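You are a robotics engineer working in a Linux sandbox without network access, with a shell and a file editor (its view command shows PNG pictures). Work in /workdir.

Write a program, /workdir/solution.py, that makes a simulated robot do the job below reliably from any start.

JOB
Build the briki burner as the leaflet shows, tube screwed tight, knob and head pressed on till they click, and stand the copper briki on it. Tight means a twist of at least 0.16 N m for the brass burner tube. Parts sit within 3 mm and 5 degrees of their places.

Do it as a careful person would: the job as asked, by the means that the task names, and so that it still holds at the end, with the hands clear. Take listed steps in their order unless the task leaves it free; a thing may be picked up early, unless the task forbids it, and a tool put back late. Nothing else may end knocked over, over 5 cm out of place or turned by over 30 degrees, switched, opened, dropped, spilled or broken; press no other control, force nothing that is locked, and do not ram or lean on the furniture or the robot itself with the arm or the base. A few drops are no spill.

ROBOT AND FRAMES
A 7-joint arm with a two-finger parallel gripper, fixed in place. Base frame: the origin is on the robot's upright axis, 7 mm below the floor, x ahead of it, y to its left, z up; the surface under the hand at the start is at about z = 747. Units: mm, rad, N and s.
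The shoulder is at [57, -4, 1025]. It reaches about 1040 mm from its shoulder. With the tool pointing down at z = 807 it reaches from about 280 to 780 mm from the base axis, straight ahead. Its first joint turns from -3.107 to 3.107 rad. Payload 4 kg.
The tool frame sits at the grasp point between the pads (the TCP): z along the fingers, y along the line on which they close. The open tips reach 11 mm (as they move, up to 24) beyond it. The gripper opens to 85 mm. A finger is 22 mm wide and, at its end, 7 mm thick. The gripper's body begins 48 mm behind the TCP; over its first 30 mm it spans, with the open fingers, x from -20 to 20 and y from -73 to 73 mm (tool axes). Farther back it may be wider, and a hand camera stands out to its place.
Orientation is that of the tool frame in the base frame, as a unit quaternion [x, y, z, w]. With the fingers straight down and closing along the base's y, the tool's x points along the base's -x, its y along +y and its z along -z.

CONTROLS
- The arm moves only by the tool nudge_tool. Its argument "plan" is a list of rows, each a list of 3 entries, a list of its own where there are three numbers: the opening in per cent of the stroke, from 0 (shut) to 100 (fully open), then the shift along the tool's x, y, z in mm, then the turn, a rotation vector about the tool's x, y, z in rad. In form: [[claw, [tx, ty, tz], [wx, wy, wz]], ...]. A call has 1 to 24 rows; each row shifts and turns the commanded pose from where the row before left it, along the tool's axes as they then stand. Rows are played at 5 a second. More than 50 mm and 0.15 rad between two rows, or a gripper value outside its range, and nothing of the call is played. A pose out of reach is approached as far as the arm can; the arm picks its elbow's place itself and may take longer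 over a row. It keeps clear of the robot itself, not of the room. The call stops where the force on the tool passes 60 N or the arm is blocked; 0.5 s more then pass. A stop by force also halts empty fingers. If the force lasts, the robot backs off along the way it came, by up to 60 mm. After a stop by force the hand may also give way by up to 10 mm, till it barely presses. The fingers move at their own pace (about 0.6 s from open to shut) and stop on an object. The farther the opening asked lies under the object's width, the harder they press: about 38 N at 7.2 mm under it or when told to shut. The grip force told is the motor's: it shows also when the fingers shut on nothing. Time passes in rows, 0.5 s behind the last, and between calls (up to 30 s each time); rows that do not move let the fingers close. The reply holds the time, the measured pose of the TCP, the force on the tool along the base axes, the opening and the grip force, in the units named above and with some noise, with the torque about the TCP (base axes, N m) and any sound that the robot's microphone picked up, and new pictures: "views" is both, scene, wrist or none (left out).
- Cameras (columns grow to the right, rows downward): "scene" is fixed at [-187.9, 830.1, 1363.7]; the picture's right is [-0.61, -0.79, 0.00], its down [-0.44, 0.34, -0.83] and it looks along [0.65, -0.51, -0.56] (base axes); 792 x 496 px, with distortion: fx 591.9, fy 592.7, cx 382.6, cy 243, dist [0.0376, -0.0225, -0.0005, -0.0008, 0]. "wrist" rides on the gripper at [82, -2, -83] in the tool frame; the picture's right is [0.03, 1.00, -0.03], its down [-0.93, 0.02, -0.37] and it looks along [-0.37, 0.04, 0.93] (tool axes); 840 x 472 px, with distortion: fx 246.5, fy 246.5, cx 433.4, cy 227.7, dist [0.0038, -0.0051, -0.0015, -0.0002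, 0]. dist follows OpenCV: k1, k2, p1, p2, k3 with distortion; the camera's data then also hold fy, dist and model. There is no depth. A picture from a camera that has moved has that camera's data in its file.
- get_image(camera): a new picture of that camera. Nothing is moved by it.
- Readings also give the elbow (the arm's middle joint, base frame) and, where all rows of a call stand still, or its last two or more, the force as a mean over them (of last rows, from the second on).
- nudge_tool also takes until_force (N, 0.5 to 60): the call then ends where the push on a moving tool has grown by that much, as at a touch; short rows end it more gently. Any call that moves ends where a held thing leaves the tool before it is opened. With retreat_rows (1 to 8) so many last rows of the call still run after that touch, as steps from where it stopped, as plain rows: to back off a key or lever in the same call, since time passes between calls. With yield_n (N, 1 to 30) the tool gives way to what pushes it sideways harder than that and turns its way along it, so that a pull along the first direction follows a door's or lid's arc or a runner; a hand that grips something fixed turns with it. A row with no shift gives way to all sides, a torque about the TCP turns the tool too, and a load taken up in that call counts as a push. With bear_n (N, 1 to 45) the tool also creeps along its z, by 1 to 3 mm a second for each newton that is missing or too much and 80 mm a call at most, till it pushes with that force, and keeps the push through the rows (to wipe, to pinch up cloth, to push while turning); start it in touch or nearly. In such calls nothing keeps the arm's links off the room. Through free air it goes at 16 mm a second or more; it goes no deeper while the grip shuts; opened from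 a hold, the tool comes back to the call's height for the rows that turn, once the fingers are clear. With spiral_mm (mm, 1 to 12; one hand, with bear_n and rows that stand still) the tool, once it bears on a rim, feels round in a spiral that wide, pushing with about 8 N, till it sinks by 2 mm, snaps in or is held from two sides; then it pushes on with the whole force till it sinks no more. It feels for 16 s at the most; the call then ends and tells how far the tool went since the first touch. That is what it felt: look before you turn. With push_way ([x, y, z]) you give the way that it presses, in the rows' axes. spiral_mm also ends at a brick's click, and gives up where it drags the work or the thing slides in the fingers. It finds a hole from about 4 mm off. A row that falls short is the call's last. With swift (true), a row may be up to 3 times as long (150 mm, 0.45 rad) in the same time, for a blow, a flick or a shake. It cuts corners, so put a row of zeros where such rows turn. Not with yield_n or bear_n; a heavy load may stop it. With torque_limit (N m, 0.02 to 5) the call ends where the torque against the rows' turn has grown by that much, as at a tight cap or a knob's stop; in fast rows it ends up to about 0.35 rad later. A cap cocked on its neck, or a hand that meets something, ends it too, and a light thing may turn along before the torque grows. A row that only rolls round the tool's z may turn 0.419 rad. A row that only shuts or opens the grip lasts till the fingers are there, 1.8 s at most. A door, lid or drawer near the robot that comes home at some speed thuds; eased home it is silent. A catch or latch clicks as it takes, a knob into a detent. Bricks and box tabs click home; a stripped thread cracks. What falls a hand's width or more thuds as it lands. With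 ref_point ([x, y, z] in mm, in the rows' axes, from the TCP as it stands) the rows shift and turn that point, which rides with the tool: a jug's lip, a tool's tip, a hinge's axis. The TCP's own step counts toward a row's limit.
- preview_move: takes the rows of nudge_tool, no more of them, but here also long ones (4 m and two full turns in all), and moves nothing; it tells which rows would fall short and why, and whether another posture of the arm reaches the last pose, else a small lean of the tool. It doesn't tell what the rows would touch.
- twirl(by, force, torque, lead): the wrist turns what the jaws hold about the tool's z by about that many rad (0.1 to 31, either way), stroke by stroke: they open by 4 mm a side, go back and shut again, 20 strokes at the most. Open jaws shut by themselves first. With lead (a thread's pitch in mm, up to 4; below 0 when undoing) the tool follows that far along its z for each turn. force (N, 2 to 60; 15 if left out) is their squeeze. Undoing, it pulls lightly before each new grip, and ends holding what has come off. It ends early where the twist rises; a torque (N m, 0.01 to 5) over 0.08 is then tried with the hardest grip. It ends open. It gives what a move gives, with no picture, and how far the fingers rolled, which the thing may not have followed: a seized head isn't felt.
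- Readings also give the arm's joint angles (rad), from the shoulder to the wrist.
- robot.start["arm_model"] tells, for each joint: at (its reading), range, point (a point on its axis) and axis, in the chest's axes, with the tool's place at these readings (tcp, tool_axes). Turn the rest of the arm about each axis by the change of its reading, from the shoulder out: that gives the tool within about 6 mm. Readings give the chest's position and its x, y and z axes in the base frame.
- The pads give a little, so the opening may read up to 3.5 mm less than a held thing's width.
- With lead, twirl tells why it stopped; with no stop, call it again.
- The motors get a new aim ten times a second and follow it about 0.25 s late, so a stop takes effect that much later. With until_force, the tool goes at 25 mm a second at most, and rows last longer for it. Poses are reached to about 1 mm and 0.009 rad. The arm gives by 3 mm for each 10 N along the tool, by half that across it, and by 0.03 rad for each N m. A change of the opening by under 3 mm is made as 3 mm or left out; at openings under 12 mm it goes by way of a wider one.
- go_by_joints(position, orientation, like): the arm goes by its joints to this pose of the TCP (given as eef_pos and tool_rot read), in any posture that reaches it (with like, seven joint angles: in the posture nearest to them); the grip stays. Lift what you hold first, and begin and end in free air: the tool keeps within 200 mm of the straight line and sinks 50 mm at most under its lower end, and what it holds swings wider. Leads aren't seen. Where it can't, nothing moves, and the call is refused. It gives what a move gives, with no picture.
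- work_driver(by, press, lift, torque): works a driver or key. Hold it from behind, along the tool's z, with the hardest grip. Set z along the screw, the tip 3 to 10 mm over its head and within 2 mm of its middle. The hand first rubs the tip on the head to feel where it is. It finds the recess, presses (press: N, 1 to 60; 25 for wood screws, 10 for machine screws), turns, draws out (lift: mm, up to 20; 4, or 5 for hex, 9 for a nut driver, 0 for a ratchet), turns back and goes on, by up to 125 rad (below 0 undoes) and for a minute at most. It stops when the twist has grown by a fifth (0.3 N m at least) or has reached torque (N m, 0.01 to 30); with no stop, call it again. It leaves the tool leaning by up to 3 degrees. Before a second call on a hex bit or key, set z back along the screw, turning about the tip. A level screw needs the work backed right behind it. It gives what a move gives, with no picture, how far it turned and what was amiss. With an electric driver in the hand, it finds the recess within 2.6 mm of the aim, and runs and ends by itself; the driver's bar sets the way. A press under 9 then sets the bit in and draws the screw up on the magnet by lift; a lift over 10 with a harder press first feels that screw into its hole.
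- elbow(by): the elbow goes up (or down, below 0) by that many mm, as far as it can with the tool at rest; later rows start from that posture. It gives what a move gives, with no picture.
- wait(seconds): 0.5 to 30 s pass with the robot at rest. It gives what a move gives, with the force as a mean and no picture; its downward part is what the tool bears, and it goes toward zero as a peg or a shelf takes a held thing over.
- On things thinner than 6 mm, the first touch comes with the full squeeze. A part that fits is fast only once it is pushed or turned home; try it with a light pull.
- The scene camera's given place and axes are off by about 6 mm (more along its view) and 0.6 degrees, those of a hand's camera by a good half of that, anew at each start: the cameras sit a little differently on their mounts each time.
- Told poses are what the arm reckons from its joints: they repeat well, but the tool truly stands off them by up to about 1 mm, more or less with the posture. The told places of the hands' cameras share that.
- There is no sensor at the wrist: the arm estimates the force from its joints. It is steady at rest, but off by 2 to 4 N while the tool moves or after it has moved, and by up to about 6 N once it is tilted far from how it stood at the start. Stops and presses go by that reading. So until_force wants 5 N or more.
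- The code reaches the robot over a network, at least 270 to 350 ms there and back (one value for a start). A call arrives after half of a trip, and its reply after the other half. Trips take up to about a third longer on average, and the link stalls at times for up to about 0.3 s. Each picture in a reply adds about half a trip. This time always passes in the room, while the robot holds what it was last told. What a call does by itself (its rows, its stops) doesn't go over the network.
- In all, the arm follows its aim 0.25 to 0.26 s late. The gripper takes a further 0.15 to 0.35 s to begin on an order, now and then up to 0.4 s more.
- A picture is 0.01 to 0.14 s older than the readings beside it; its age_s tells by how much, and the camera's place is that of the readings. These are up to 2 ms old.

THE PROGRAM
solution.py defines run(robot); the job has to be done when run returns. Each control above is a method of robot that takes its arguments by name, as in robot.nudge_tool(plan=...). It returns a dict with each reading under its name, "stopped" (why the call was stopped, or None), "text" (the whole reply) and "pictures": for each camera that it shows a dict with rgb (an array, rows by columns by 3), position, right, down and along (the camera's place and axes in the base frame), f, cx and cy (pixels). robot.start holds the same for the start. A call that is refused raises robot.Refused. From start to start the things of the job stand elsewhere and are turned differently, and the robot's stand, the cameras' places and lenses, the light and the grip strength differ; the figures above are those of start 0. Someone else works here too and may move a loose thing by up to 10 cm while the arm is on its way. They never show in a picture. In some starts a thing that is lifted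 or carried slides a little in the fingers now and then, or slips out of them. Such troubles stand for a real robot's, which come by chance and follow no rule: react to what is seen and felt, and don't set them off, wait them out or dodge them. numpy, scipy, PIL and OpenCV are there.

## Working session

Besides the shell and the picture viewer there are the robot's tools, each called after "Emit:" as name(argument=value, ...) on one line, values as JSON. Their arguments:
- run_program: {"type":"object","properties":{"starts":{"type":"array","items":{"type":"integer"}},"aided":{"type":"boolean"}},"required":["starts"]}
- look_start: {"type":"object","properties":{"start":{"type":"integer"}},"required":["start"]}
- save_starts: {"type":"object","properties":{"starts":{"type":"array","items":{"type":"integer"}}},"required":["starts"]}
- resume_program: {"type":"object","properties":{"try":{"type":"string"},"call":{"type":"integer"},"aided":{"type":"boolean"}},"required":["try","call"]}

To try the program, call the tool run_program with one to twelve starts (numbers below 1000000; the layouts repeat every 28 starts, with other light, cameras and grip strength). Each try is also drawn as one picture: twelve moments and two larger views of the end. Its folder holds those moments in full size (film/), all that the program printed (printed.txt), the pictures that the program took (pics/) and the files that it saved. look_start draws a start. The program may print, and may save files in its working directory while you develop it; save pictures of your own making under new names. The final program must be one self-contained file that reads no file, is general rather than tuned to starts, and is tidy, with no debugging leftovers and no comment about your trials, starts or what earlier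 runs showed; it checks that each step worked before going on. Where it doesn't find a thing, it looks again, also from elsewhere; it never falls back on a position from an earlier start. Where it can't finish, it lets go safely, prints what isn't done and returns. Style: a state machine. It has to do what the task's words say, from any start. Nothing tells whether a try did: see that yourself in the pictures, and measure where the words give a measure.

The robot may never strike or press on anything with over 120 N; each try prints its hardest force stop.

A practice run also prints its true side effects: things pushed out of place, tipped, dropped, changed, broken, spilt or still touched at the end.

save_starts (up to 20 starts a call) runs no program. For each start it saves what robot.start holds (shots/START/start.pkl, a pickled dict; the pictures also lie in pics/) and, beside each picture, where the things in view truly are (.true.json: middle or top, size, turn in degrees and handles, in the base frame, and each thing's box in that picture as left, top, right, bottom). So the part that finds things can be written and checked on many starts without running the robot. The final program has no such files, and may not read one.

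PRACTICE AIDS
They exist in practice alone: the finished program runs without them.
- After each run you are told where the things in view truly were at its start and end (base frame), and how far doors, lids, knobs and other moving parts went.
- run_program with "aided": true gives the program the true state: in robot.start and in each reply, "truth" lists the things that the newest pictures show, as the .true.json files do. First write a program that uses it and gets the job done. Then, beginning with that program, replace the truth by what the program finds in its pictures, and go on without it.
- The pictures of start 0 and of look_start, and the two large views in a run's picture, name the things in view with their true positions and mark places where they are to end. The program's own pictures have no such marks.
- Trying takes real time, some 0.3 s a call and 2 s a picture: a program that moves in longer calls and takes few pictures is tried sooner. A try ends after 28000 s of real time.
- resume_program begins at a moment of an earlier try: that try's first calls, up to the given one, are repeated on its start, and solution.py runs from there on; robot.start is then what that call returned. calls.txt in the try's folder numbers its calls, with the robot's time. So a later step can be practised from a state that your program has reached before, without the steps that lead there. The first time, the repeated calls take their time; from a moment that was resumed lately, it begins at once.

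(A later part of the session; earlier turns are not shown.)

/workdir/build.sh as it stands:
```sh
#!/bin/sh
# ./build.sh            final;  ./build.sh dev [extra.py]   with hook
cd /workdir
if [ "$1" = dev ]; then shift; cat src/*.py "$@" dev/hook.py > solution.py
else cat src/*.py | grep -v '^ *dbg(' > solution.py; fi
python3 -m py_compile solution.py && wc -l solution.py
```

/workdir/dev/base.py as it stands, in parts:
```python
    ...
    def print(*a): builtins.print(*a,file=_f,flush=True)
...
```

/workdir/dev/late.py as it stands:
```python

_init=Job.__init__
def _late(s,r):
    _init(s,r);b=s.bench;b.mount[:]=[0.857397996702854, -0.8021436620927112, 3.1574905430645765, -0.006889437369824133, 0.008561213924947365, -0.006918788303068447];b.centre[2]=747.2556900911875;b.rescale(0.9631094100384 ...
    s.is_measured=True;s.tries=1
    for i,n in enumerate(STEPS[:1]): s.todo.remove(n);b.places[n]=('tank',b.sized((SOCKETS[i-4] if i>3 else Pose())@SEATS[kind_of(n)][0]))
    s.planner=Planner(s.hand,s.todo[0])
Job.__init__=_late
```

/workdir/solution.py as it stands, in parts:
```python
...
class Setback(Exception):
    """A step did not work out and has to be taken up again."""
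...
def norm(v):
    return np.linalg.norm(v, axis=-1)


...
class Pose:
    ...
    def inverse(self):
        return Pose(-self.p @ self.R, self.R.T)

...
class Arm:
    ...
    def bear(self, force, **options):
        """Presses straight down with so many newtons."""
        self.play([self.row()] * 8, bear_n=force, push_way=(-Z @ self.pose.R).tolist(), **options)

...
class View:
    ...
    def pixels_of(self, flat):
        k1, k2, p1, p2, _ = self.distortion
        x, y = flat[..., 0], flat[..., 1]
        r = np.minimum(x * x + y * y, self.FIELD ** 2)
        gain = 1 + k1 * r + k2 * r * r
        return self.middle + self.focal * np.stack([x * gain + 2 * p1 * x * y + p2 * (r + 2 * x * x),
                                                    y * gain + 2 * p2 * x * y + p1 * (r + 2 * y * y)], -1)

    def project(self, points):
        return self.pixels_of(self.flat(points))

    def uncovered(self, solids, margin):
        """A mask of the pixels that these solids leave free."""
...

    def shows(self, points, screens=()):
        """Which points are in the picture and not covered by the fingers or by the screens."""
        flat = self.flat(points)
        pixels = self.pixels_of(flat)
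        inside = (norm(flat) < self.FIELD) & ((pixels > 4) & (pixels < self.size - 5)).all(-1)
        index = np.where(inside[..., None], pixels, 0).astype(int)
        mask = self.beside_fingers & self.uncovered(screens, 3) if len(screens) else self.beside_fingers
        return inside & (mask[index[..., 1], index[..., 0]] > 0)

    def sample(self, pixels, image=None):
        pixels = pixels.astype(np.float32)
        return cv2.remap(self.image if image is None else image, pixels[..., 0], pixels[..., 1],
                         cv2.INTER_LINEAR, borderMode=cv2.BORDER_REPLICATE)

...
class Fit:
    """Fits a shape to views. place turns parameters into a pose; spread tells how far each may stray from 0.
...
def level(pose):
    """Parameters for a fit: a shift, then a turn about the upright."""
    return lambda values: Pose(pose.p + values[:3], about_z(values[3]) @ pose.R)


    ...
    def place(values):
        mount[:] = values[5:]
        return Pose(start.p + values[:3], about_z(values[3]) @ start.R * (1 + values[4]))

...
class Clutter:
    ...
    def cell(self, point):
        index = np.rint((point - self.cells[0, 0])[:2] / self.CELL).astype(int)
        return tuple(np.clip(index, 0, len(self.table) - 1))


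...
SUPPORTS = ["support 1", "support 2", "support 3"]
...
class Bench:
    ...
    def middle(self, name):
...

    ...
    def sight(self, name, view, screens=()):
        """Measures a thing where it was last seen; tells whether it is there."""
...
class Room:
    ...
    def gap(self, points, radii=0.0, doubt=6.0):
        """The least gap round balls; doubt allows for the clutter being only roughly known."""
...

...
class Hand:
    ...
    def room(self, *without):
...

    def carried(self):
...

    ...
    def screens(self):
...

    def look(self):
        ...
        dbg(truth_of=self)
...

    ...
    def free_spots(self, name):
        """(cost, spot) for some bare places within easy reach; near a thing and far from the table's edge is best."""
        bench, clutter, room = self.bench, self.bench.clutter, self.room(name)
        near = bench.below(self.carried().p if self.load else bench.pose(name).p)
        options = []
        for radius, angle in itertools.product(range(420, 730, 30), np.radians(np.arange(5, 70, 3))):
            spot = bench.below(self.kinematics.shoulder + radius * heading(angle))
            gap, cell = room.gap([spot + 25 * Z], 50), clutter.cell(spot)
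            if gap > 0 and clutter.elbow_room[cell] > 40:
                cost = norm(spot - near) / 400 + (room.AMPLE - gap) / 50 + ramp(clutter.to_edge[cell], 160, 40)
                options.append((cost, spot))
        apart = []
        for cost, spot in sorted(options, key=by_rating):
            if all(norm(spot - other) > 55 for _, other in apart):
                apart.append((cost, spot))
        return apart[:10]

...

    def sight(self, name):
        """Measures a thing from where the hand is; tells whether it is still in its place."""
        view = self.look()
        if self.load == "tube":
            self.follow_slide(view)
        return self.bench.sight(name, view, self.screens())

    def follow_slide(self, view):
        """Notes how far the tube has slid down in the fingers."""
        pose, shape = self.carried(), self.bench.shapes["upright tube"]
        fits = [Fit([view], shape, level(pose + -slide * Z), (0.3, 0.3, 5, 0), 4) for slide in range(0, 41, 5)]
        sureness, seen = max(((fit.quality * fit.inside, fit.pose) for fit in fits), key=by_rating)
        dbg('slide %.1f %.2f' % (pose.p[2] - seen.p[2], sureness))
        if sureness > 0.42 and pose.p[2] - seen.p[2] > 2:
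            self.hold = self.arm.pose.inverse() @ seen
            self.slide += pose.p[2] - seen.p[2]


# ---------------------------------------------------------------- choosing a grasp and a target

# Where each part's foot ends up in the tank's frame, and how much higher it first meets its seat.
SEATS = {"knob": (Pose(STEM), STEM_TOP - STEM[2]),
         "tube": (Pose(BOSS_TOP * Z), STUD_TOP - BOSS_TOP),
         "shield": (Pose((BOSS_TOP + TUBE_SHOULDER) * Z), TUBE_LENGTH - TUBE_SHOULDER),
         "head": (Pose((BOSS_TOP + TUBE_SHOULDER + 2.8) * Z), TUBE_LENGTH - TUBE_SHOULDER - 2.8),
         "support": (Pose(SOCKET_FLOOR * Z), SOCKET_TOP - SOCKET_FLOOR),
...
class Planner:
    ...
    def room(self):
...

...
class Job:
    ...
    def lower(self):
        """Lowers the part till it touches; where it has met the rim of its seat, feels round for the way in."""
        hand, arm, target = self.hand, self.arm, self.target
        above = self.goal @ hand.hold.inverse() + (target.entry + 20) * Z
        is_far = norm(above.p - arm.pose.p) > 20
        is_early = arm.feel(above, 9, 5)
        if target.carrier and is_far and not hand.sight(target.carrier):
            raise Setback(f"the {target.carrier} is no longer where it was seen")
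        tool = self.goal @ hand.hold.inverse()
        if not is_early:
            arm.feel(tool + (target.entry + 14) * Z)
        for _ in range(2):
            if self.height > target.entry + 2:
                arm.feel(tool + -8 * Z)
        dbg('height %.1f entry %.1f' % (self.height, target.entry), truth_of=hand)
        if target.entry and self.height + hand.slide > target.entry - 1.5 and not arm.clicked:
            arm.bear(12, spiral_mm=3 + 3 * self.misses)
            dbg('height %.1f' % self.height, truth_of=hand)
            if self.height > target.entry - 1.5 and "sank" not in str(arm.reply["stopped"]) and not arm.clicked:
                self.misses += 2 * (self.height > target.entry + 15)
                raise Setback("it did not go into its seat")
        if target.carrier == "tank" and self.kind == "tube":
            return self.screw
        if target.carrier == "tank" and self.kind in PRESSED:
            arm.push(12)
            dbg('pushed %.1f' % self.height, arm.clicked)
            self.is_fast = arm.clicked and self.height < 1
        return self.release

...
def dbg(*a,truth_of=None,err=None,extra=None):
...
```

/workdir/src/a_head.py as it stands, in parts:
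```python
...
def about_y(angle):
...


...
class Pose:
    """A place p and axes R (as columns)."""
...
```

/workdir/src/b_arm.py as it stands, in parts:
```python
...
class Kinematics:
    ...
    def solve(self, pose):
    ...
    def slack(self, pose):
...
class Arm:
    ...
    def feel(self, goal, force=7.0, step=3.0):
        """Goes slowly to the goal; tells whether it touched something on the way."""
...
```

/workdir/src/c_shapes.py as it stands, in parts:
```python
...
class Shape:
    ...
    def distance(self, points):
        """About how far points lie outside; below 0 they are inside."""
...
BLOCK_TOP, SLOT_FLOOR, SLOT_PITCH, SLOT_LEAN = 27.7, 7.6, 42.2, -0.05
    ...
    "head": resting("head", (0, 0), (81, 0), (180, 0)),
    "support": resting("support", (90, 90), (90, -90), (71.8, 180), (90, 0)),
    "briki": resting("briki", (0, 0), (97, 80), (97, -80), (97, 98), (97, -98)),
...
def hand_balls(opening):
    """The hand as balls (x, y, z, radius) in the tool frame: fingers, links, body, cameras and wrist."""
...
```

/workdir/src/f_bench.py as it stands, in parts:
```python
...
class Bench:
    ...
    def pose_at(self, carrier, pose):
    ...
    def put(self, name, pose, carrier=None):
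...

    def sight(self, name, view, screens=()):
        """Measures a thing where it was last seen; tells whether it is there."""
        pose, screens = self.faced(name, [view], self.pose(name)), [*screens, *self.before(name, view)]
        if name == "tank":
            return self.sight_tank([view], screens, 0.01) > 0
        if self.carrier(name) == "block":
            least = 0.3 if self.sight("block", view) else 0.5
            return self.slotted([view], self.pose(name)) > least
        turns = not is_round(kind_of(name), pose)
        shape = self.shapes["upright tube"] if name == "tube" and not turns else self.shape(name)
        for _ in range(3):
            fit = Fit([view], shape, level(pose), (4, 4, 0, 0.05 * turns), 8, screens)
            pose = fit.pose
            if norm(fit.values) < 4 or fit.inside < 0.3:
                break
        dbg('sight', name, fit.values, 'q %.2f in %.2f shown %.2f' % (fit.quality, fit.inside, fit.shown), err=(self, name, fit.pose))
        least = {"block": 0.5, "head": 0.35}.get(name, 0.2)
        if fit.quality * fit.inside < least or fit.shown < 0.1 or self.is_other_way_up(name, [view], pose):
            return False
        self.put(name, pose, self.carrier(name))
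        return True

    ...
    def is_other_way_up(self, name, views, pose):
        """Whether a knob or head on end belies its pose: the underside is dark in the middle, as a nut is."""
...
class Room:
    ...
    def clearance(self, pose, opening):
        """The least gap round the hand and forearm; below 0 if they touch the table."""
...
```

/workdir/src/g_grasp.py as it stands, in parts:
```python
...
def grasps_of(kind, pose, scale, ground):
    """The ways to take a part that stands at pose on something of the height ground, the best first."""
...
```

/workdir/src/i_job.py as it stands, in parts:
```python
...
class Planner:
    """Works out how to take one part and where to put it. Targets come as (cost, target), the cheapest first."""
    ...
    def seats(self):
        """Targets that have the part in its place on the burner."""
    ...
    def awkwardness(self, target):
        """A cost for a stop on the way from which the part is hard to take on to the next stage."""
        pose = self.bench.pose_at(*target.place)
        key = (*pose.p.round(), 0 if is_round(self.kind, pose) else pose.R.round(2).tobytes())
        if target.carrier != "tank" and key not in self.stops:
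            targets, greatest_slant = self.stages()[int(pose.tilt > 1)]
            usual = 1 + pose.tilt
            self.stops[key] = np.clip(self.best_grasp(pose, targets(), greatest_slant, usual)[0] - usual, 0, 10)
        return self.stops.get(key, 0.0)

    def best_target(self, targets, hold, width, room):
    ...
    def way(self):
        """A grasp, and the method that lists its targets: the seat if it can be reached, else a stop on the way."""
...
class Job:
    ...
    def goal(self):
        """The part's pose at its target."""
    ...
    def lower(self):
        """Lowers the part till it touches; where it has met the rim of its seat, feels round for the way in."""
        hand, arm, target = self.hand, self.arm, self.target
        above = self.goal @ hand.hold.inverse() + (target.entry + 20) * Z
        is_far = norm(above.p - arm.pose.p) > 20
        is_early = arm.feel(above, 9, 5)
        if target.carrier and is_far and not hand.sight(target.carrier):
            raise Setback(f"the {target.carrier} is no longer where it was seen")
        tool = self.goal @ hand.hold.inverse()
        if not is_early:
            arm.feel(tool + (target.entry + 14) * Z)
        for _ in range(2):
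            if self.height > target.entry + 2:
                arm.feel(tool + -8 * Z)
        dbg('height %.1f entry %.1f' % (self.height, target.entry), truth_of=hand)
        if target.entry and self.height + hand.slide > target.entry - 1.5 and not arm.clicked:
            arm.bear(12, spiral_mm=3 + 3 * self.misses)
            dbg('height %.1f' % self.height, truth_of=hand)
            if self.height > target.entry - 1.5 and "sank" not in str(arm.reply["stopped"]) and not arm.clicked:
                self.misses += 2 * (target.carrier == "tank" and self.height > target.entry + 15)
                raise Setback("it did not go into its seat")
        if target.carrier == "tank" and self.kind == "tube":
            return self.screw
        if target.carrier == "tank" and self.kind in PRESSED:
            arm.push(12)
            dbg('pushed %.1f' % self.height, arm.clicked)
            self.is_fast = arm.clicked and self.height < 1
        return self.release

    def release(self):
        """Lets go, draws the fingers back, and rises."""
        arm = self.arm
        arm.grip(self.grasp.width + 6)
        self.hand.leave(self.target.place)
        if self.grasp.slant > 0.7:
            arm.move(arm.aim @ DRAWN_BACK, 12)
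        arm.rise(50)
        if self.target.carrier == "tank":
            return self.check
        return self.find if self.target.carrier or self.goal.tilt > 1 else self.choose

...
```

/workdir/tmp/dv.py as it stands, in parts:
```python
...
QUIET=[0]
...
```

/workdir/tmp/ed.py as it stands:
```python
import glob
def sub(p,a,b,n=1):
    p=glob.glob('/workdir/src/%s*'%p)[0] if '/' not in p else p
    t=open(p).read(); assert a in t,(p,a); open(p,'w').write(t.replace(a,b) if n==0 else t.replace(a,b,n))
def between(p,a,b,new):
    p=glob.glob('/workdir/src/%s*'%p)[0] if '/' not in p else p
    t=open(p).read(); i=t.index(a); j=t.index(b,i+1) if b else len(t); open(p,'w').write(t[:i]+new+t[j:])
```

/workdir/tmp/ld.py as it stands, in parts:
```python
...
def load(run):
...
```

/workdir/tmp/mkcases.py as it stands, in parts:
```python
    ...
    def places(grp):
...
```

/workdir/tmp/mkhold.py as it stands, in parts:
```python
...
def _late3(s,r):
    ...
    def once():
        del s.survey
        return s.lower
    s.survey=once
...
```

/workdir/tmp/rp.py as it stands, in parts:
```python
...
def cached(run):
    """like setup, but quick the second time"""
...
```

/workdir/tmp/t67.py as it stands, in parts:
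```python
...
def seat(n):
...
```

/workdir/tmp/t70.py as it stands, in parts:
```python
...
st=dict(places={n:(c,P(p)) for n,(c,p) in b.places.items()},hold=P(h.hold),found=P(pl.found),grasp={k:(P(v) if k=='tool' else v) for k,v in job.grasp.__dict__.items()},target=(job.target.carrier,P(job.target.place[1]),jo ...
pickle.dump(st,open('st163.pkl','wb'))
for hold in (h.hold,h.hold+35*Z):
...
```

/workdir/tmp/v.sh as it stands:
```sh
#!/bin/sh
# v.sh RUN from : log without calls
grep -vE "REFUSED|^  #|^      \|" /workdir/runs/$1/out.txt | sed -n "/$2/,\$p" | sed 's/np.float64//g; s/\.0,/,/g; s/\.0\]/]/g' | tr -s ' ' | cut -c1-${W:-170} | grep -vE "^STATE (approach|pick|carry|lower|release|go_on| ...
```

View /workdir/tmp/a.jpg

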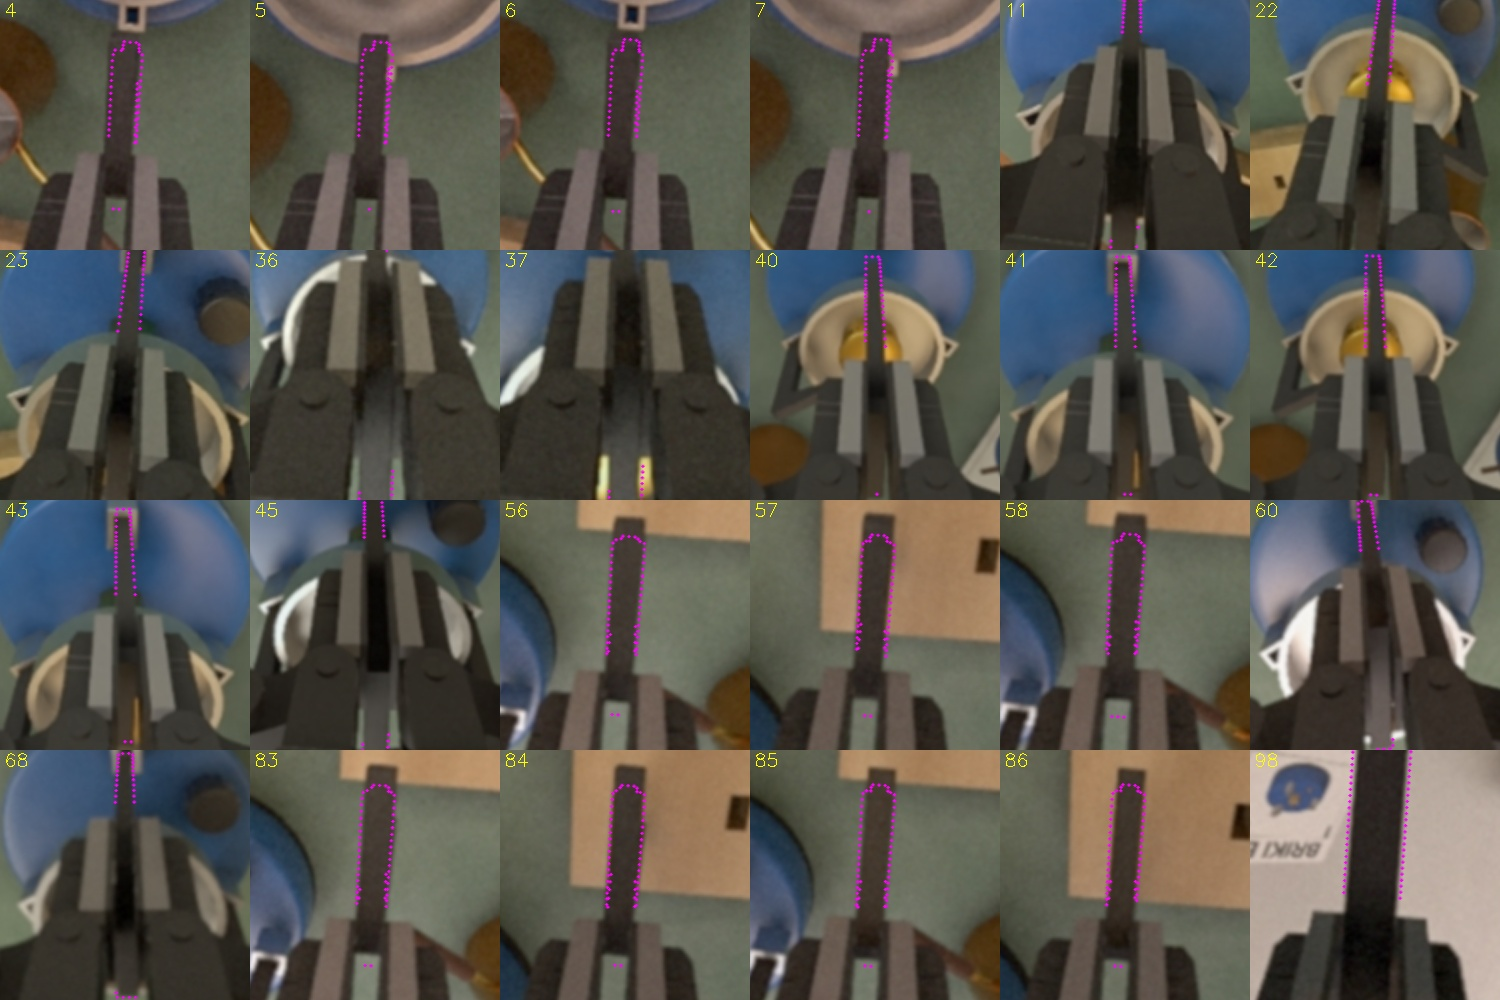

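```bash
cd /workdir/tmp; cat > e31.py <<'E'
from ed import *
between('i_','''        if target.entry and self.height + hand.slide > target.entry - 1.5''','''        if target.carrier == "tank" and self.kind == "tube":
            return self.screw''','''        rim = target.entry / 2 if self.kind == "support" else target.entry - 1.5
        if target.entry and self.height + hand.slide > rim and not arm.clicked:
            arm.bear(12, spiral_mm=3 + 3 * self.misses)
            dbg('height %.1f' % self.height, truth_of=hand)
            if self.height > rim and "sank" not in str(arm.reply["stopped"]) and not arm.clicked:
                # What has slid far only swings in the fingers under a wider search, so it is taken anew.
                self.misses += 2 * (self.height + hand.slide > target.entry + 15)
                raise Setback("it did not go into its seat")
''')
sub('h_','''            gap, cell = room.gap([spot + 25 * Z], 50), clutter.cell(spot)''','''            gap, cell = room.gap(spot + np.outer((25, 60, 95), Z), 50), clutter.cell(spot)''')
between('h_','''    def sight(self, name):''',None,'''    def sight(self, name):
        """Measures a thing from where the hand is; tells whether it is still in its place.

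        A slanted load may keep the camera turned away from the thing, which is then left to the touch.
        """
        view = self.look()
        if self.load in ("tube", *SUPPORTS):
            self.follow_slide(view)
        is_out_of_view = self.load and not view.frames(self.bench.middle(name))
        return self.bench.sight(name, view, self.screens()) or is_out_of_view

    def follow_slide(self, view):
        """Notes how far the load has slid down in the fingers. A support shows so little that it has to be plain."""
        pose = self.carried()
        shape = self.bench.shapes["upright tube" if self.load == "tube" else "support"]
        fits = [Fit([view], shape, level(pose + -slide * Z), (0.3, 0.3, 5, 0), 4) for slide in range(0, 41, 5)]
        options = [(fit.quality * fit.inside, fit.pose) for fit in fits]
        sureness, seen = max(options, key=by_rating)
        dbg('slide %.1f %.2f' % (pose.p[2] - seen.p[2], sureness), '%.2f' % options[0][0])
        if sureness > (0.42 if self.load == "tube" else options[0][0] + 0.28) and pose.p[2] - seen.p[2] > 2:
            self.hold = self.arm.pose.inverse() @ seen
            self.slide += pose.p[2] - seen.p[2]


''')
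between('d_','''    def shows(self, points, screens=()):''','''    def sample(''','''    def frames(self, points):
        """Which points are in the picture."""
        flat = self.flat(points)
        pixels = self.pixels_of(flat)
        return (norm(flat) < self.FIELD) & ((pixels > 4) & (pixels < self.size - 5)).all(-1)

    def shows(self, points, screens=()):
        """Which points are in the picture and not covered by the fingers or by the screens."""
        inside = self.frames(points)
        index = np.where(inside[..., None], self.project(points), 0).astype(int)
        mask = self.beside_fingers & self.uncovered(screens, 3) if len(screens) else self.beside_fingers
        return inside & (mask[index[..., 1], index[..., 0]] > 0)

''')
E
python3 e31.py; cd ..; ./build.sh dev dev/late.py; python3 -c "import ast;ast.parse(open('solution.py').read())"; grep -h "sank\|two sides" runs/05*/out.txt | cut -c1-120 | sort | uniq -c | sort -rn | head; tmp/v.sh 056_start158 "STATE choose support" | grep -A6 "26\.[0-9]*\] tilt" | cut -c1-100
```

```text
2250 solution.py
     36       | stopped in row 8: it sank and bears again, or is held from two sides; the commanded pose is now the measured one
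 TRUE support 2 [-2.61 -0.18 26.71] tilt 2 vs 0 w 6.5
tank [-0.06 -0.45 0. -0. ] q 1.00 n 35 shown 0.44 ERR [-0.5 -0.3 0. ] 0.0 tilt 0
 TRUE support 2 [-1.84 -0.26 25.59] tilt 2 vs 0 w 6.5
tank [-0.18 0.33 0. 0. ] q 1.00 n 33 shown 0.33 ERR [-0.7 0. 0. ] 0.0 tilt 0
height 51.1 entry 25.8
 TRUE support 2 [-2.08 -0.53 25.51] tilt 2 vs 0 w 6.5
height 24.9
```

```bash
cd /workdir; sed -i 's/        return s.lower/        return s.carry/' dev/late.py; ./build.sh dev dev/late.py
```

```text
2250 solution.py
```

Emit:
resume_program(try="056_start163", call=277, aided=true)

```text
start 163: the program ran to its end; ended at 1507 s after 368 calls; force stops 0; side effects: none; picture: runs/058_start163/film.png
truly, at the start (base frame, mm): blue burner tank middle [555.0, 347.0, 780.0], turned 60.0 degrees; steel wind shield middle [272.0, 463.0, 750.0], turned 137.0 degrees; black pot support middle [721.0, 244.0, 799.0], turned -174.0 degrees; black pot support middle [726.0, 201.0, 799.0], turned -174.0 degrees; black pot support middle [730.0, 158.0, 799.0], turned -174.0 degrees; copper briki middle [566.0, 153.0, 798.0], turned 54.0 degrees; black valve knob middle [393.0, 348.0, 752.0], turned -44.0 degrees; brass burner tube middle [381.0, 529.0, 755.0], turned 92.0 degrees; brass burner head middle [334.0, 374.0, 752.0], turned -34.0 degrees
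truly, at the end (base frame, mm): blue burner tank middle [555.0, 347.0, 780.0], turned 60.0 degrees; steel wind shield middle [556.0, 347.0, 860.0], turned 16.0 degrees; black pot support middle [518.0, 368.0, 839.0], turned 150.0 degrees; black pot support middle [555.0, 303.0, 839.0], turned -90.0 degrees; black pot support middle [592.0, 368.0, 839.0], turned 30.0 degrees; copper briki middle [594.0, 369.0, 944.0], turned 29.0 degrees; black valve knob middle [600.0, 321.0, 804.0], turned 0.0 degrees; brass burner tube middle [555.0, 347.0, 837.0], turned 59.0 degrees; brass burner head middle [555.0, 347.0, 865.0], turned -66.0 degrees; small parts block middle [719.0, 198.0, 756.0], turned -173.0 degrees
```

```bash
cd /workdir; tmp/v.sh 058_start163 "STATE" | grep -v "^spot\|^tank\|^drum" | cut -c1-110 | head -150
```

```text
STATE once support 3
 TRUE support 3 [ 2.97 0.89 35.61] tilt 3 vs 0 w 6.4
slide 40.9 0.84 0.29
sight block [-0.33 -0.1 0. -0. ] q 0.99 in 0.94 shown 0.93 ERR [-0.3 0.1 0. ] 179.6 tilt 0
 TRUE support 3 [ 2.07 0.69 -5.52] tilt 3 vs 0 w 6.4
slide -1.2 0.76 0.76
sight block [-0.03 -0.02 0. 0. ] q 1.00 in 0.95 shown 0.95 ERR [-0.4 0. 0. ] 179.7 tilt 0
height 13.7 entry 20.6
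 TRUE support 3 [ 2.11 1.45 -5.44] tilt 4 vs 0 w 6.4
height 12.6
 TRUE support 3 [ 2.34 2.19 -6.63] tilt 4 vs 0 w 6.4
PRINT support 3: it did not go into its seat
 TRUE support 3 [ 2.83 1.91 -6.7 ] tilt 14 vs 17 w 6.4
 TRUE support 3 [ 3.21 2.69 -6.47] tilt 4 vs 0 w 6.4
PRINT support 3: there is no way to put it there
height -7.4 entry 0.0
 TRUE support 3 [ 3.4 1.97 -7. ] tilt 6 vs 3 w 6.4
grasp seats 0.57 0.00
sight support 3 [0.21 0.11 0. 0.02] q 0.62 in 0.90 shown 1.00 ERR [ 5.3 -17.2 42.5] 4.1 tilt 71
sight support 3 [-3.25 8.73 0. 0. ] q 0.39 in 0.75 shown 1.00 ERR [-4.1 11.3 42.5] 2.1 tilt 71
PRINT support 3: the fingers did not close on it
STATE find support 3
grasp seats inf None
grasp stands 1.66 1.05
sight support 3 [ 0.15 -0.32 0. 0. ] q 0.97 in 0.98 shown 1.00 ERR [ 0.2 -0.1 1. ] 0.0 tilt 71
sight support 3 [-0.25 -0.13 0. -0. ] q 0.94 in 0.98 shown 1.00 ERR [ 0. -0.2 1. ] 0.0 tilt 71
 TRUE support 3 [ 0.02 -0.65 0.32] tilt 1 vs 0 w 6.4
slide 0.3 0.91 0.90
sight block [-0.27 -0.02 0. 0.01] q 0.00 in 0.00 shown 0.00 ERR [-0.2 -0.2 0. ] -0.0 tilt 0
PRINT support 3: the block is no longer where it was seen
 TRUE support 3 [ 0.28 -0.06 0.52] tilt 42 vs 43 w 6.4
 TRUE support 3 [ 0.38 -0.13 1.15] tilt 60 vs 60 w 6.4
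 TRUE support 3 [-0.4 -0.68 0.31] tilt 0 vs 0 w 6.4
slide 0.5 0.88 0.87
sight block [-0.37 -0.04 0. -0. ] q 1.00 in 0.67 shown 0.05 ERR [-0.6 -0.3 0. ] -0.6 tilt 0
PRINT support 3: the block is no longer where it was seen
 TRUE support 3 [ 0.66 -0.68 0.22] tilt 43 vs 43 w 6.4
 TRUE support 3 [0.56 0.49 1.22] tilt 59 vs 60 w 6.4
 TRUE support 3 [-0.1 -0.82 0.84] tilt 1 vs 0 w 6.4
slide 0.3 0.82 0.82
sight block [0. 0. 0. 0.] q 0.00 in 0.00 shown 0.00 ERR [-0.3 -0.1 0. ] -0.4 tilt 0
PRINT support 3: the block is no longer where it was seen
 TRUE support 3 [ 0.64 -0.22 1.37] tilt 42 vs 43 w 6.4
 TRUE support 3 [ 1.29 -0.1 0.95] tilt 60 vs 60 w 6.4
height 0.0 entry 0.0
 TRUE support 3 [ 0.81 -0.36 1.02] tilt 71 vs 72 w 6.4
STATE find support 3
grasp seats inf None
grasp stands 1.23 0.92
sight support 3 [ 0.13 -0.46 0. -0. ] q 0.91 in 0.98 shown 1.00 ERR [ 0.6 -0.2 1. ] 0.0 tilt 71
sight support 3 [-0.27 -0.17 0. -0. ] q 0.95 in 0.98 shown 1.00 ERR [ 0.4 -0.3 1. ] 0.0 tilt 71
PRINT support 3: it slipped out of the fingers
STATE find support 3
grasp seats inf None
grasp stands 1.23 0.92
sight support 3 [ 0.48 -1.51 0. -0. ] q 0.90 in 0.98 shown 1.00 ERR [0.3 0. 1. ] 0.0 tilt 71
sight support 3 [-0.28 0.11 0. -0. ] q 0.92 in 0.98 shown 1.00 ERR [0.1 0.1 1. ] 0.0 tilt 71
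 TRUE support 3 [ 1.21 -0.5 10.26] tilt 6 vs 0 w 6.4
slide -0.6 0.59 0.59
sight block [-0.18 0.78 0. 0. ] q 1.00 in 0.75 shown 0.17 ERR [-0.3 0.6 0. ] -0.3 tilt 0
 TRUE support 3 [ 1.96 -0.44 9.49] tilt 6 vs 0 w 6.4
slide -1.9 0.82 0.82
sight block [-0.08 -0.1 0. -0. ] q 1.00 in 0.94 shown 0.34 ERR [-0.3 0.5 0. ] -0.5 tilt 0
height 26.7 entry 20.6
 TRUE support 3 [ 1.8 -0.48 9.86] tilt 7 vs 0 w 6.4
height 26.0
 TRUE support 3 [ 1.24 -0.7 9.61] tilt 7 vs 0 w 6.4
PRINT support 3: it did not go into its seat
 TRUE support 3 [ 1.93 -0.58 9.44] tilt 29 vs 35 w 6.4
 TRUE support 3 [1.84 0.13 9.74] tilt 46 vs 52 w 6.4
 TRUE support 3 [1.2 0.23 9.85] tilt 6 vs 0 w 6.4
slide -0.8 0.59 0.59
sight block [-0.08 0.93 0. 0. ] q 1.00 in 0.86 shown 0.17 ERR [0. 1.2 0. ] 179.9 tilt 0
 TRUE support 3 [1.89 0.31 9.43] tilt 6 vs 0 w 6.4
slide -0.8 0.86 0.86
sight block [-0.3 0. 0. -0. ] q 1.00 in 0.94 shown 0.33 ERR [-0.3 1.2 0. ] 179.7 tilt 0
height 26.7 entry 20.6
 TRUE support 3 [1.72 0.22 9.83] tilt 7 vs 1 w 6.4
height 7.5
 TRUE support 3 [ 0.93 -0.45 9.5 ] tilt 6 vs 0 w 6.4
STATE find support 3
slots [0.04 0.05 0.82]
grasp seats inf None
grasp stands 0.29 0.13
sight block [ 0.24 -0.2 0. 0. ] q 0.99 in 0.96 shown 1.00 ERR [0.6 0.1 0. ] 179.7 tilt 0
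sight block [0.07 0.34 0. 0. ] q 1.00 in 0.95 shown 0.86 ERR [0.7 0.4 0. ] 179.8 tilt 0
 TRUE support 3 [ 1.07 -0.42 0.08] tilt 3 vs 0 w 6.4
slide 1.5 0.80 0.80
sight block [-0.98 -0.17 0. 0. ] q 1.00 in 0.95 shown 0.90 ERR [-0.3 0.3 0. ] 179.9 tilt 0
 TRUE support 3 [ 0.43 -0.59 -0.3 ] tilt 3 vs 0 w 6.4
slide 1.6 0.78 0.78
sight block [0.11 0.12 0. 0. ] q 1.00 in 0.95 shown 0.83 ERR [-0.2 0.4 0. ] -179.9 tilt 0
height -0.5 entry 20.6
 TRUE support 3 [ 1.35 -0.37 -0.61] tilt 3 vs 0 w 6.4
STATE find support 3
slots [0.04 0.04 0.8 ]
grasp seats inf None
grasp stands 0.32 0.13
sight block [-0.02 0.22 0. -0. ] q 0.99 in 0.95 shown 1.00 ERR [-0. 0.6 0. ] 179.5 tilt 0
sight block [-0.02 -0.2 0. 0. ] q 1.00 in 0.95 shown 0.84 ERR [-0. 0.4 0. ] 179.6 tilt 0
 TRUE support 3 [ 0.91 -0.18 -0.07] tilt 3 vs 0 w 6.4
slide 2.3 0.75 0.75
sight block [ 0.01 0.05 0. -0. ] q 1.00 in 0.94 shown 0.91 ERR [-0. 0.4 0. ] -179.7 tilt 0
 TRUE support 3 [ 0.55 -0.71 -0.12] tilt 3 vs 0 w 6.4
slide 2.6 0.77 0.77
sight block [-0.03 0.07 0. 0. ] q 1.00 in 0.95 shown 0.83 ERR [-0.1 0.5 0. ] -179.6 tilt 0
height -0.2 entry 20.6
 TRUE support 3 [ 1.39 0.08 -0.2 ] tilt 3 vs 0 w 6.4
STATE find support 3
slots [0.03 0.05 0.83]
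grasp seats inf None
grasp stands 0.32 0.13
sight block [ 0.19 0.11 0. -0. ] q 0.99 in 0.95 shown 1.00 ERR [0.7 0.4 0. ] 179.5 tilt 0
sight block [0.05 0.13 0. 0. ] q 1.00 in 0.95 shown 0.84 ERR [0.8 0.5 0. ] 179.5 tilt 0
 TRUE support 3 [ 1.12 -0.49 0.7 ] tilt 3 vs 0 w 6.4
slide 2.5 0.81 0.81
sight block [-0.51 0.18 0. 0. ] q 1.00 in 0.92 shown 0.91 ERR [0.3 0.7 0. ] 179.7 tilt 0
 TRUE support 3 [ 0.87 -0.29 0.16] tilt 3 vs 0 w 6.4
slide 2.1 0.74 0.74
sight block [-0.29 -0.23 0. 0. ] q 1.00 in 0.95 shown 0.82 ERR [-0. 0.4 0. ] 179.8 tilt 0
height -0.3 entry 20.6
 TRUE support 3 [ 0.58 -0.44 -0.58] tilt 3 vs 0 w 6.4
STATE find support 3
slots [0.79 0.04 0.03]
grasp seats inf None
grasp stands 0.36 0.13
sight block [-0.06 0.09 0. -0. ] q 0.99 in 0.98 shown 1.00 ERR [-0.5 0.5 0. ] -0.4 tilt 0
sight block [0.54 0.07 0. 0. ] q 1.00 in 0.98 shown 0.86 ERR [0. 0.6 0. ] -0.3 tilt 0
 TRUE support 3 [1.17 0.06 0.74] tilt 3 vs 0 w 6.4
slide 3.4 0.72 0.72
sight block [-0.55 -0.26 0. 0. ] q 1.00 in 0.90 shown 0.91 ERR [0.5 0.3 0. ] -0.3 tilt 0
 TRUE support 3 [ 1.2 -0.55 0.24] tilt 3 vs 0 w 6.4
slide 3.0 0.73 0.73
sight block [-0.07 0.25 0. 0. ] q 1.00 in 0.98 shown 0.83 ERR [0.4 0.6 0. ] -0.2 tilt 0
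height 19.3 entry 20.6
 TRUE support 3 [ 1.21 -0.76 0.25] tilt 3 vs 0 w 6.4
height -0.0
 TRUE support 3 [ 1.6 -0.57 -0.04] tilt 3 vs 0 w 6.4
STATE find support 3
slots [0.04 0.05 0.81]
grasp seats inf None
grasp stands 3.58 0.52
sight block [ 0.02 -0.29 0. 0. ] q 1.00 in 0.95 shown 0.49 ERR [-0. 0.2 0. ] -179.9 tilt 0
sight block [-0.15 -0.47 0. 0. ] q 1.00 in 0.97 shown 0.60 ERR [-0.2 -0.3 0. ] -179.8 tilt 0
 TRUE support 3 [-0.18 0.12 -0.26] tilt 0 vs 0 w 42.9
slide 0.3 0.88 0.88
sight block [-0.15 0.37 0. 0. ] q 1.00 in 0.90 shown 0.39 ERR [0.7 0.1 0. ] -179.6 tilt 0
 TRUE support 3 [-0.71 0.27 -0.52] tilt 0 vs 0 w 42.9
slide -0.9 0.92 0.92
sight block [0.12 0.26 0. 0. ] q 1.00 in 0.94 shown 0.60 ERR [0.8 0.3 0. ] -179.6 tilt 0
```

```bash
cd /workdir; tmp/v.sh 058_start163 "STATE" | grep "^grasp\|PRINT" | tail -12 | tr '\n' ';'; cd tmp; cat > t73.py <<'E'
from rp import *
QUIET[0]=1
job,L,P,V=cached('056_start163');b=job.bench;h=job.hand;K=h.kinematics
st=pickle.load(open('st163.pkl','rb'));Q=lambda a:Pose(a[0],np.array(a[1]))
b.places={n:(c,Q(p)) for n,(c,p) in st['places'].items()};b.put('support 3',Q(st['found']),'block')
pl=Planner(h,'support 3');room=pl.room();seat=b.pose_at(*pl.seats()[0][1].place)
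print('seat',seat.p,np.degrees(seat.yaw),'found',b.pose('support 3').p,np.degrees(b.pose('support 3').yaw))
for pose in (b.pose('support 3'),b.pose_at('block',Q(st['target'][1]))):
  print('pose',pose.p,np.degrees([pose.yaw,pose.tilt]))
  for g in [g for g in grasps_of('support',pose,b.scale,b.table) if g.slant<=.7][:22]:
    t=pose@g.tool;u=seat@g.tool;balls=hand_balls(round(g.opening));sh=b.shape('support')
    own=min((sh.distance(g.tool(balls[:,:3])+r*pose.R[2])-balls[:,3]).min() for r in range(0,45,7))
    print('c %.2f flip %+.0f sl %+.2f'%(g.cost,g.tool.R[1,1],g.tool.R[0,2]),'pick slack %.2f %.2f clr %.0f own %.1f'%(K.slack(t),K.slack(t+45*Z),room.clearance(t,g.opening),own),'| seat slack %.2f clr %.0f q7 %.2f'%(K.slack(u),room.clearance(u,12),K.solve(u)[6]))
E
python3 t73.py
```

```text
grasp stands 0.32 0.13;grasp seats inf None;grasp stands 0.32 0.13;grasp seats inf None;grasp stands 0.36 0.13;grasp seats inf None;grasp stands 3.58 0.52;grasp seats 0.45 0.00;PRINT support 3: in its place;grasp seats 0.32 0.00;PRINT briki: in its place;PRINT The burner is built and the briki stands on it.;seat [606.5  376.35 789.92] 29.938010025293362 found [713.09 156.   749.63] -173.8364159233469
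pose [713.09 156.   749.63] [-173.84    2.86]
c 0.03 flip -1 sl +0.00 pick slack -0.06 -0.06 clr 30 own 8.8 | seat slack 0.54 clr 9 q7 -0.08
c 0.03 flip +1 sl +0.00 pick slack 0.41 0.32 clr 30 own 8.8 | seat slack -0.11 clr 9 q7 3.06
c 0.10 flip -1 sl -0.13 pick slack -0.05 -0.05 clr 30 own 8.8 | seat slack 0.14 clr 7 q7 -0.08
c 0.10 flip +1 sl -0.13 pick slack 0.71 0.65 clr 30 own 8.8 | seat slack -0.11 clr 7 q7 3.06
c 0.17 flip -1 sl +0.13 pick slack -0.22 -0.22 clr 30 own 8.8 | seat slack 0.81 clr 9 q7 -0.09
c 0.17 flip +1 sl +0.13 pick slack -0.22 -0.22 clr 30 own 8.8 | seat slack -0.10 clr 8 q7 3.05
c 0.23 flip -1 sl -0.26 pick slack -0.02 -0.03 clr 30 own 8.8 | seat slack -0.22 clr 5 q7 -0.08
c 0.23 flip +1 sl -0.26 pick slack 0.67 0.77 clr 30 own 8.8 | seat slack -0.22 clr 5 q7 3.06
c 0.30 flip -1 sl +0.26 pick slack -0.22 -0.22 clr 30 own 8.8 | seat slack 0.64 clr 8 q7 -0.11
c 0.30 flip +1 sl +0.26 pick slack -0.22 -0.22 clr 30 own 8.8 | seat slack -0.08 clr 7 q7 3.03
c 0.36 flip -1 sl -0.38 pick slack 0.03 0.01 clr 30 own 8.8 | seat slack -0.22 clr 4 q7 -0.08
c 0.36 flip +1 sl -0.38 pick slack 0.42 0.52 clr 30 own 8.8 | seat slack -0.22 clr 4 q7 3.06
c 0.43 flip -1 sl +0.38 pick slack -0.22 -0.23 clr 30 own 8.8 | seat slack 0.38 clr 6 q7 -0.15
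c 0.43 flip +1 sl +0.38 pick slack -0.22 -0.23 clr 30 own 8.8 | seat slack -0.04 clr 6 q7 2.99
c 0.49 flip -1 sl -0.50 pick slack 0.15 0.10 clr 20 own 8.8 | seat slack -0.29 clr 3 q7 -0.08
c 0.49 flip +1 sl -0.50 pick slack 0.17 0.27 clr 30 own 8.8 | seat slack -0.29 clr 3 q7 3.06
c 0.53 flip -1 sl +0.00 pick slack -0.07 -0.06 clr 30 own 8.8 | seat slack 0.54 clr 6 q7 -0.08
c 0.53 flip +1 sl +0.00 pick slack 0.36 0.25 clr 30 own 8.8 | seat slack -0.11 clr 6 q7 3.06
c 0.56 flip -1 sl +0.50 pick slack -0.28 -0.33 clr 30 own 8.5 | seat slack 0.13 clr 5 q7 -0.24
c 0.56 flip +1 sl +0.50 pick slack -0.28 -0.33 clr 30 own 7.9 | seat slack 0.06 clr 3 q7 2.90
c 0.60 flip -1 sl -0.13 pick slack -0.05 -0.05 clr 30 own 8.8 | seat slack 0.15 clr 4 q7 -0.08
c 0.60 flip +1 sl -0.13 pick slack 0.67 0.60 clr 30 own 8.8 | seat slack -0.11 clr 4 q7 3.06
pose [702.72 247.1  749.63] [-174.3    0. ]
c 0.00 flip -1 sl +0.00 pick slack 0.08 0.08 clr 30 own 8.8 | seat slack 0.54 clr 9 q7 -0.08
c 0.00 flip +1 sl +0.00 pick slack 0.43 0.34 clr 30 own 8.8 | seat slack -0.11 clr 9 q7 3.06
c 0.13 flip -1 sl -0.13 pick slack 0.12 0.11 clr 30 own 8.8 | seat slack 0.14 clr 7 q7 -0.08
c 0.13 flip -1 sl +0.13 pick slack -0.22 -0.22 clr 30 own 8.8 | seat slack 0.81 clr 9 q7 -0.09
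c 0.13 flip +1 sl +0.13 pick slack -0.22 -0.22 clr 30 own 8.8 | seat slack -0.10 clr 8 q7 3.05
c 0.13 flip +1 sl -0.13 pick slack 0.72 0.66 clr 30 own 8.8 | seat slack -0.11 clr 7 q7 3.06
c 0.26 flip -1 sl -0.26 pick slack 0.18 0.17 clr 22 own 8.8 | seat slack -0.22 clr 5 q7 -0.08
c 0.26 flip -1 sl +0.26 pick slack -0.22 -0.22 clr 30 own 8.8 | seat slack 0.64 clr 8 q7 -0.11
c 0.26 flip +1 sl +0.26 pick slack -0.22 -0.22 clr 30 own 8.8 | seat slack -0.08 clr 7 q7 3.03
c 0.26 flip +1 sl -0.26 pick slack 0.63 0.72 clr 30 own 8.8 | seat slack -0.22 clr 5 q7 3.06
c 0.39 flip -1 sl -0.38 pick slack 0.30 0.27 clr 14 own 8.8 | seat slack -0.22 clr 4 q7 -0.08
c 0.39 flip -1 sl +0.38 pick slack -0.22 -0.22 clr 30 own 8.8 | seat slack 0.38 clr 6 q7 -0.15
c 0.39 flip +1 sl +0.38 pick slack -0.22 -0.22 clr 30 own 8.8 | seat slack -0.04 clr 6 q7 2.99
c 0.39 flip +1 sl -0.38 pick slack 0.38 0.48 clr 30 own 8.8 | seat slack -0.22 clr 4 q7 3.06
c 0.50 flip -1 sl +0.00 pick slack 0.08 0.08 clr 30 own 8.8 | seat slack 0.54 clr 6 q7 -0.08
c 0.50 flip +1 sl +0.00 pick slack 0.38 0.28 clr 30 own 8.8 | seat slack -0.11 clr 6 q7 3.06
c 0.52 flip -1 sl -0.50 pick slack 0.17 0.26 clr 9 own 8.8 | seat slack -0.29 clr 3 q7 -0.08
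c 0.52 flip -1 sl +0.50 pick slack -0.23 -0.28 clr 30 own 8.5 | seat slack 0.13 clr 5 q7 -0.24
c 0.52 flip +1 sl +0.50 pick slack -0.23 -0.28 clr 30 own 7.9 | seat slack 0.06 clr 3 q7 2.90
c 0.52 flip +1 sl -0.50 pick slack 0.17 0.26 clr 30 own 8.8 | seat slack -0.29 clr 3 q7 3.06
c 0.63 flip -1 sl -0.13 pick slack 0.11 0.11 clr 30 own 8.8 | seat slack 0.15 clr 4 q7 -0.08
c 0.63 flip -1 sl +0.13 pick slack -0.22 -0.22 clr 30 own 8.8 | seat slack 0.81 clr 7 q7 -0.09
```

```bash
cd /workdir; grep -h "^height .* entry" runs/0[3-5]*/out.txt | awk '$2<-2.5' | sort -k2 -n | tr '\n' ';'; echo; cd tmp; cat > e32.py <<'E'
from ed import *
between('d_','''    def frames(self, points):''','''    def sample(''','''    def shows(self, points, screens=()):
        """Which points are in the picture and not covered by the fingers or by the screens."""
        flat = self.flat(points)
        pixels = self.pixels_of(flat)
        inside = (norm(flat) < self.FIELD) & ((pixels > 4) & (pixels < self.size - 5)).all(-1)
        index = np.where(inside[..., None], pixels, 0).astype(int)
        mask = self.beside_fingers & self.uncovered(screens, 3) if len(screens) else self.beside_fingers
        return inside & (mask[index[..., 1], index[..., 0]] > 0)

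''')
between('h_','''    def sight(self, name):''','''    def follow_slide''','''    def sight(self, name):
        """Measures a thing from where the hand is; tells whether it is still in its place.

        A hand that holds a support aslant may not see the block, which is then left to the touch.
        """
        view = self.look()
        if self.load in ("tube", *SUPPORTS):
            self.follow_slide(view)
        return self.bench.sight(name, view, self.screens(), if_hidden=name == "block")

''')
sub('f_','''    def sight(self, name, view, screens=()):''','''    def sight(self, name, view, screens=(), if_hidden=False):''')
sub('f_','''        least = {"block": 0.5, "head": 0.35}.get(name, 0.2)
        if fit.quality * fit.inside < least or fit.shown < 0.1 or self.is_other_way_up(name, [view], pose):
''','''        if fit.shown < 0.1:
            return if_hidden
        least = {"block": 0.5, "head": 0.35}.get(name, 0.2)
        if fit.quality * fit.inside < least or self.is_other_way_up(name, [view], pose):
''')
sub('i_','''        return self.find if self.target.carrier or self.goal.tilt > 1 else self.choose''','''        return self.find if self.kind == "support" or self.goal.tilt > 1 else self.choose''')
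sub('c_','''(71.8, 180), (90, 0)),''','''(71.8, 180), (90, 0), (0, 0)),''')
sub('i_','''        pose = self.bench.pose_at(*target.place)
        key =''','''        pose = self.bench.pose_at(*target.place) @ Pose(R=about_y(SLOT_LEAN * (target.carrier == "block")))
        key =''')
sub('i_','''        for _ in range(2):
            if self.height > target.entry + 2:
                arm.feel(tool + -8 * Z)
''','''        for _ in range(2):
            if self.height > target.entry + 2 and not arm.feel(tool + -(8 + hand.slide / 3) * Z) and target.carrier:
                raise Setback("it met nothing where its seat should be")
''')
E
python3 e32.py; cat > t74.py <<'E'
from rp import *
job,L,P,V=cached('056_start163');b=job.bench;h=job.hand;K=h.kinematics
st=pickle.load(open('st163.pkl','rb'));Q=lambda a:Pose(a[0],np.array(a[1]))
b.places={n:(c,Q(p)) for n,(c,p) in st['places'].items()};b.put('support 3',Q(st['found']),'block')
for i in range(4):
    t=time.time();pl=Planner(h,'support 3');g,f=pl.way();c,tg=pl.best_target(f(),g.tool.inverse(),g.width,pl.room());print(f.__name__,c,tg.place[1].p,np.degrees(tg.place[1].yaw),time.time()-t)
    if tg.carrier=='tank': break
    b.places['support 3']=('block',tg.place[1]@Pose(R=about_y(SLOT_LEAN)))
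E
python3 t74.py
```

```text
height -7.9 entry 13.1;height -7.4 entry 0.0;height -4.0 entry 0.0;
grasp seats inf None
grasp stands 0.21 0.13
stands 0.10693942601451406 [ 0.   43.16  7.77] 180.0 1.30171537399292
grasp seats 1.14 0.00
seats 0.40772571995871487 [29.61 51.28 48.07] 59.99999999999999 0.15139174461364746
```

```bash
cd /workdir; f=$(grep -l "^height -7.9 entry" runs/0[3-5]*/out.txt); echo $f; grep -B9 -A26 "^height -7.9 entry" $f | grep -v "creep" | tr -s ' ' | cut -c1-150; ./build.sh dev dev/late.py
```

```text
runs/052_start154/out.txt
STATE carry shield
 #242 go<move<travel t910 [423.8, 553.9, 840.9] F [-1.7, -2.4, 0.6] w 72.5 q3 -0.05
 #243 swing<travel<carry t914 [401.9, 372.5, 892.4] F [-0.2, -1.3, -0.2] w 72.5 q3 -0.00
 TRUE shield [ 0.55 -0.27 -0.54] tilt 0 vs 0 w 72.5
tank [0.12 0.07 0. 0. ] q 1.00 n 58 shown 0.56 ERR [-0.1 -0.5 0. ] -0.4 tilt 0
STATE lower shield
 #244 go<feel<lower {'until_force': 9} t916 [401.8, 372.8, 887.6] F [-0.5, -1.5, -0.2] w 72.5 q3 -0.00
 #245 go<feel<lower {'until_force': 7.0} t917 [402.3, 373.1, 881.4] F [-0.2, -0.7, 0.4] w 72.5 q3 -0.00
 #246 go<feel<lower {'until_force': 7.0} t920 [402.1, 373.1, 846.7] F [-0.3, -0.7, -1.5] w 72.5 q3 -0.00
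height -7.9 entry 13.1
 TRUE shield [-0.02 0. -0.24] tilt 0 vs 0 w 72.5
STATE release shield
 #247 grip<release t922 [401.8, 372.8, 846.8] F [-0.4, -0.8, -0.7] w 79.6 q3 -0.00
 #248 go<move<rise t924 [401.6, 372.8, 897.4] F [-1.4, -1.4, 0.6] w 79.6 q3 -0.01
STATE check shield
seated shield [ 1.67 -2.01 3.89 0. ] q 0.15 in 0.44 shown 1.00 1 ERR [ 4.6 -2.5 43.5] 0.0 tilt 7
 #249 go<move<travel t926 [367.1, 335.5, 1006.9] F [-0.5, -1.2, 2.0] w 79.6 q3 -0.03
seated shield [ -2.54 0.08 -27.86 0. ] q 0.46 in 0.92 shown 1.00 2 ERR [ 0.4 -0.4 11.8] 0.0 tilt 7
 #250 swing<travel<look_at t931 [401.0, 376.2, 1034.4] F [-1.0, -0.7, -0.3] w 79.6 q3 -0.00
centre [-0.3 -0.45 0. 0. ] q 0.95 n 200 in 0.72 ERR [-0.4 -0.9 0. ] -0.4 tilt 0
seated shield [ 0.33 -1.4 -4.53 0. ] q 0.19 in 0.70 shown 1.00 3 ERR [ 3. -2.3 35.1] 0.0 tilt 7
 #251 swing<travel<look_at t940 [404.0, 372.5, 1034.3] F [-1.3, -1.6, 1.2] w 79.6 q3 0.01
centre [-0. 0.11 0. 0. ] q 0.97 n 253 in 0.73 ERR [-0.4 -0.8 0. ] -0.4 tilt 0
seated shield [ 0.74 -0.8 -2.97 0. ] q 0.22 in 0.72 shown 1.00 4 ERR [ 3.4 -1.6 36.7] 0.0 tilt 7
 #252 swing<travel<look_at t946 [327.2, 292.0, 1130.1] F [-1.3, -1.9, 2.5] w 79.6 q3 -0.01
centre [-0.02 0.08 0. 0. ] q 0.96 n 302 in 0.74 ERR [-0.4 -0.7 0. ] -0.4 tilt 0
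seated shield [-3.18 -2.64 -9.41 0. ] q 0.22 in 0.79 shown 1.00 5 ERR [-0.6 -3.4 30.3] 0.0 tilt 7
PRINT shield: it is not in its place
STATE recover shield
STATE find shield
 #253 go<move<travel t949 [367.1, 334.9, 908.8] F [-0.9, -2.3, 1.9] w 79.6 q3 -0.02
spot shield []
 #254 swing<travel<look_at t956 [400.2, 376.4, 936.4] F [-1.3, -0.9, 1.3] w 79.6 q3 -0.04
spot shield []
 #255 swing<travel<look_at t966 [403.9, 372.4, 936.4] F [-0.9, -0.8, 1.0] w 79.6 q3 0.01
spot shield []
2247 solution.py
```

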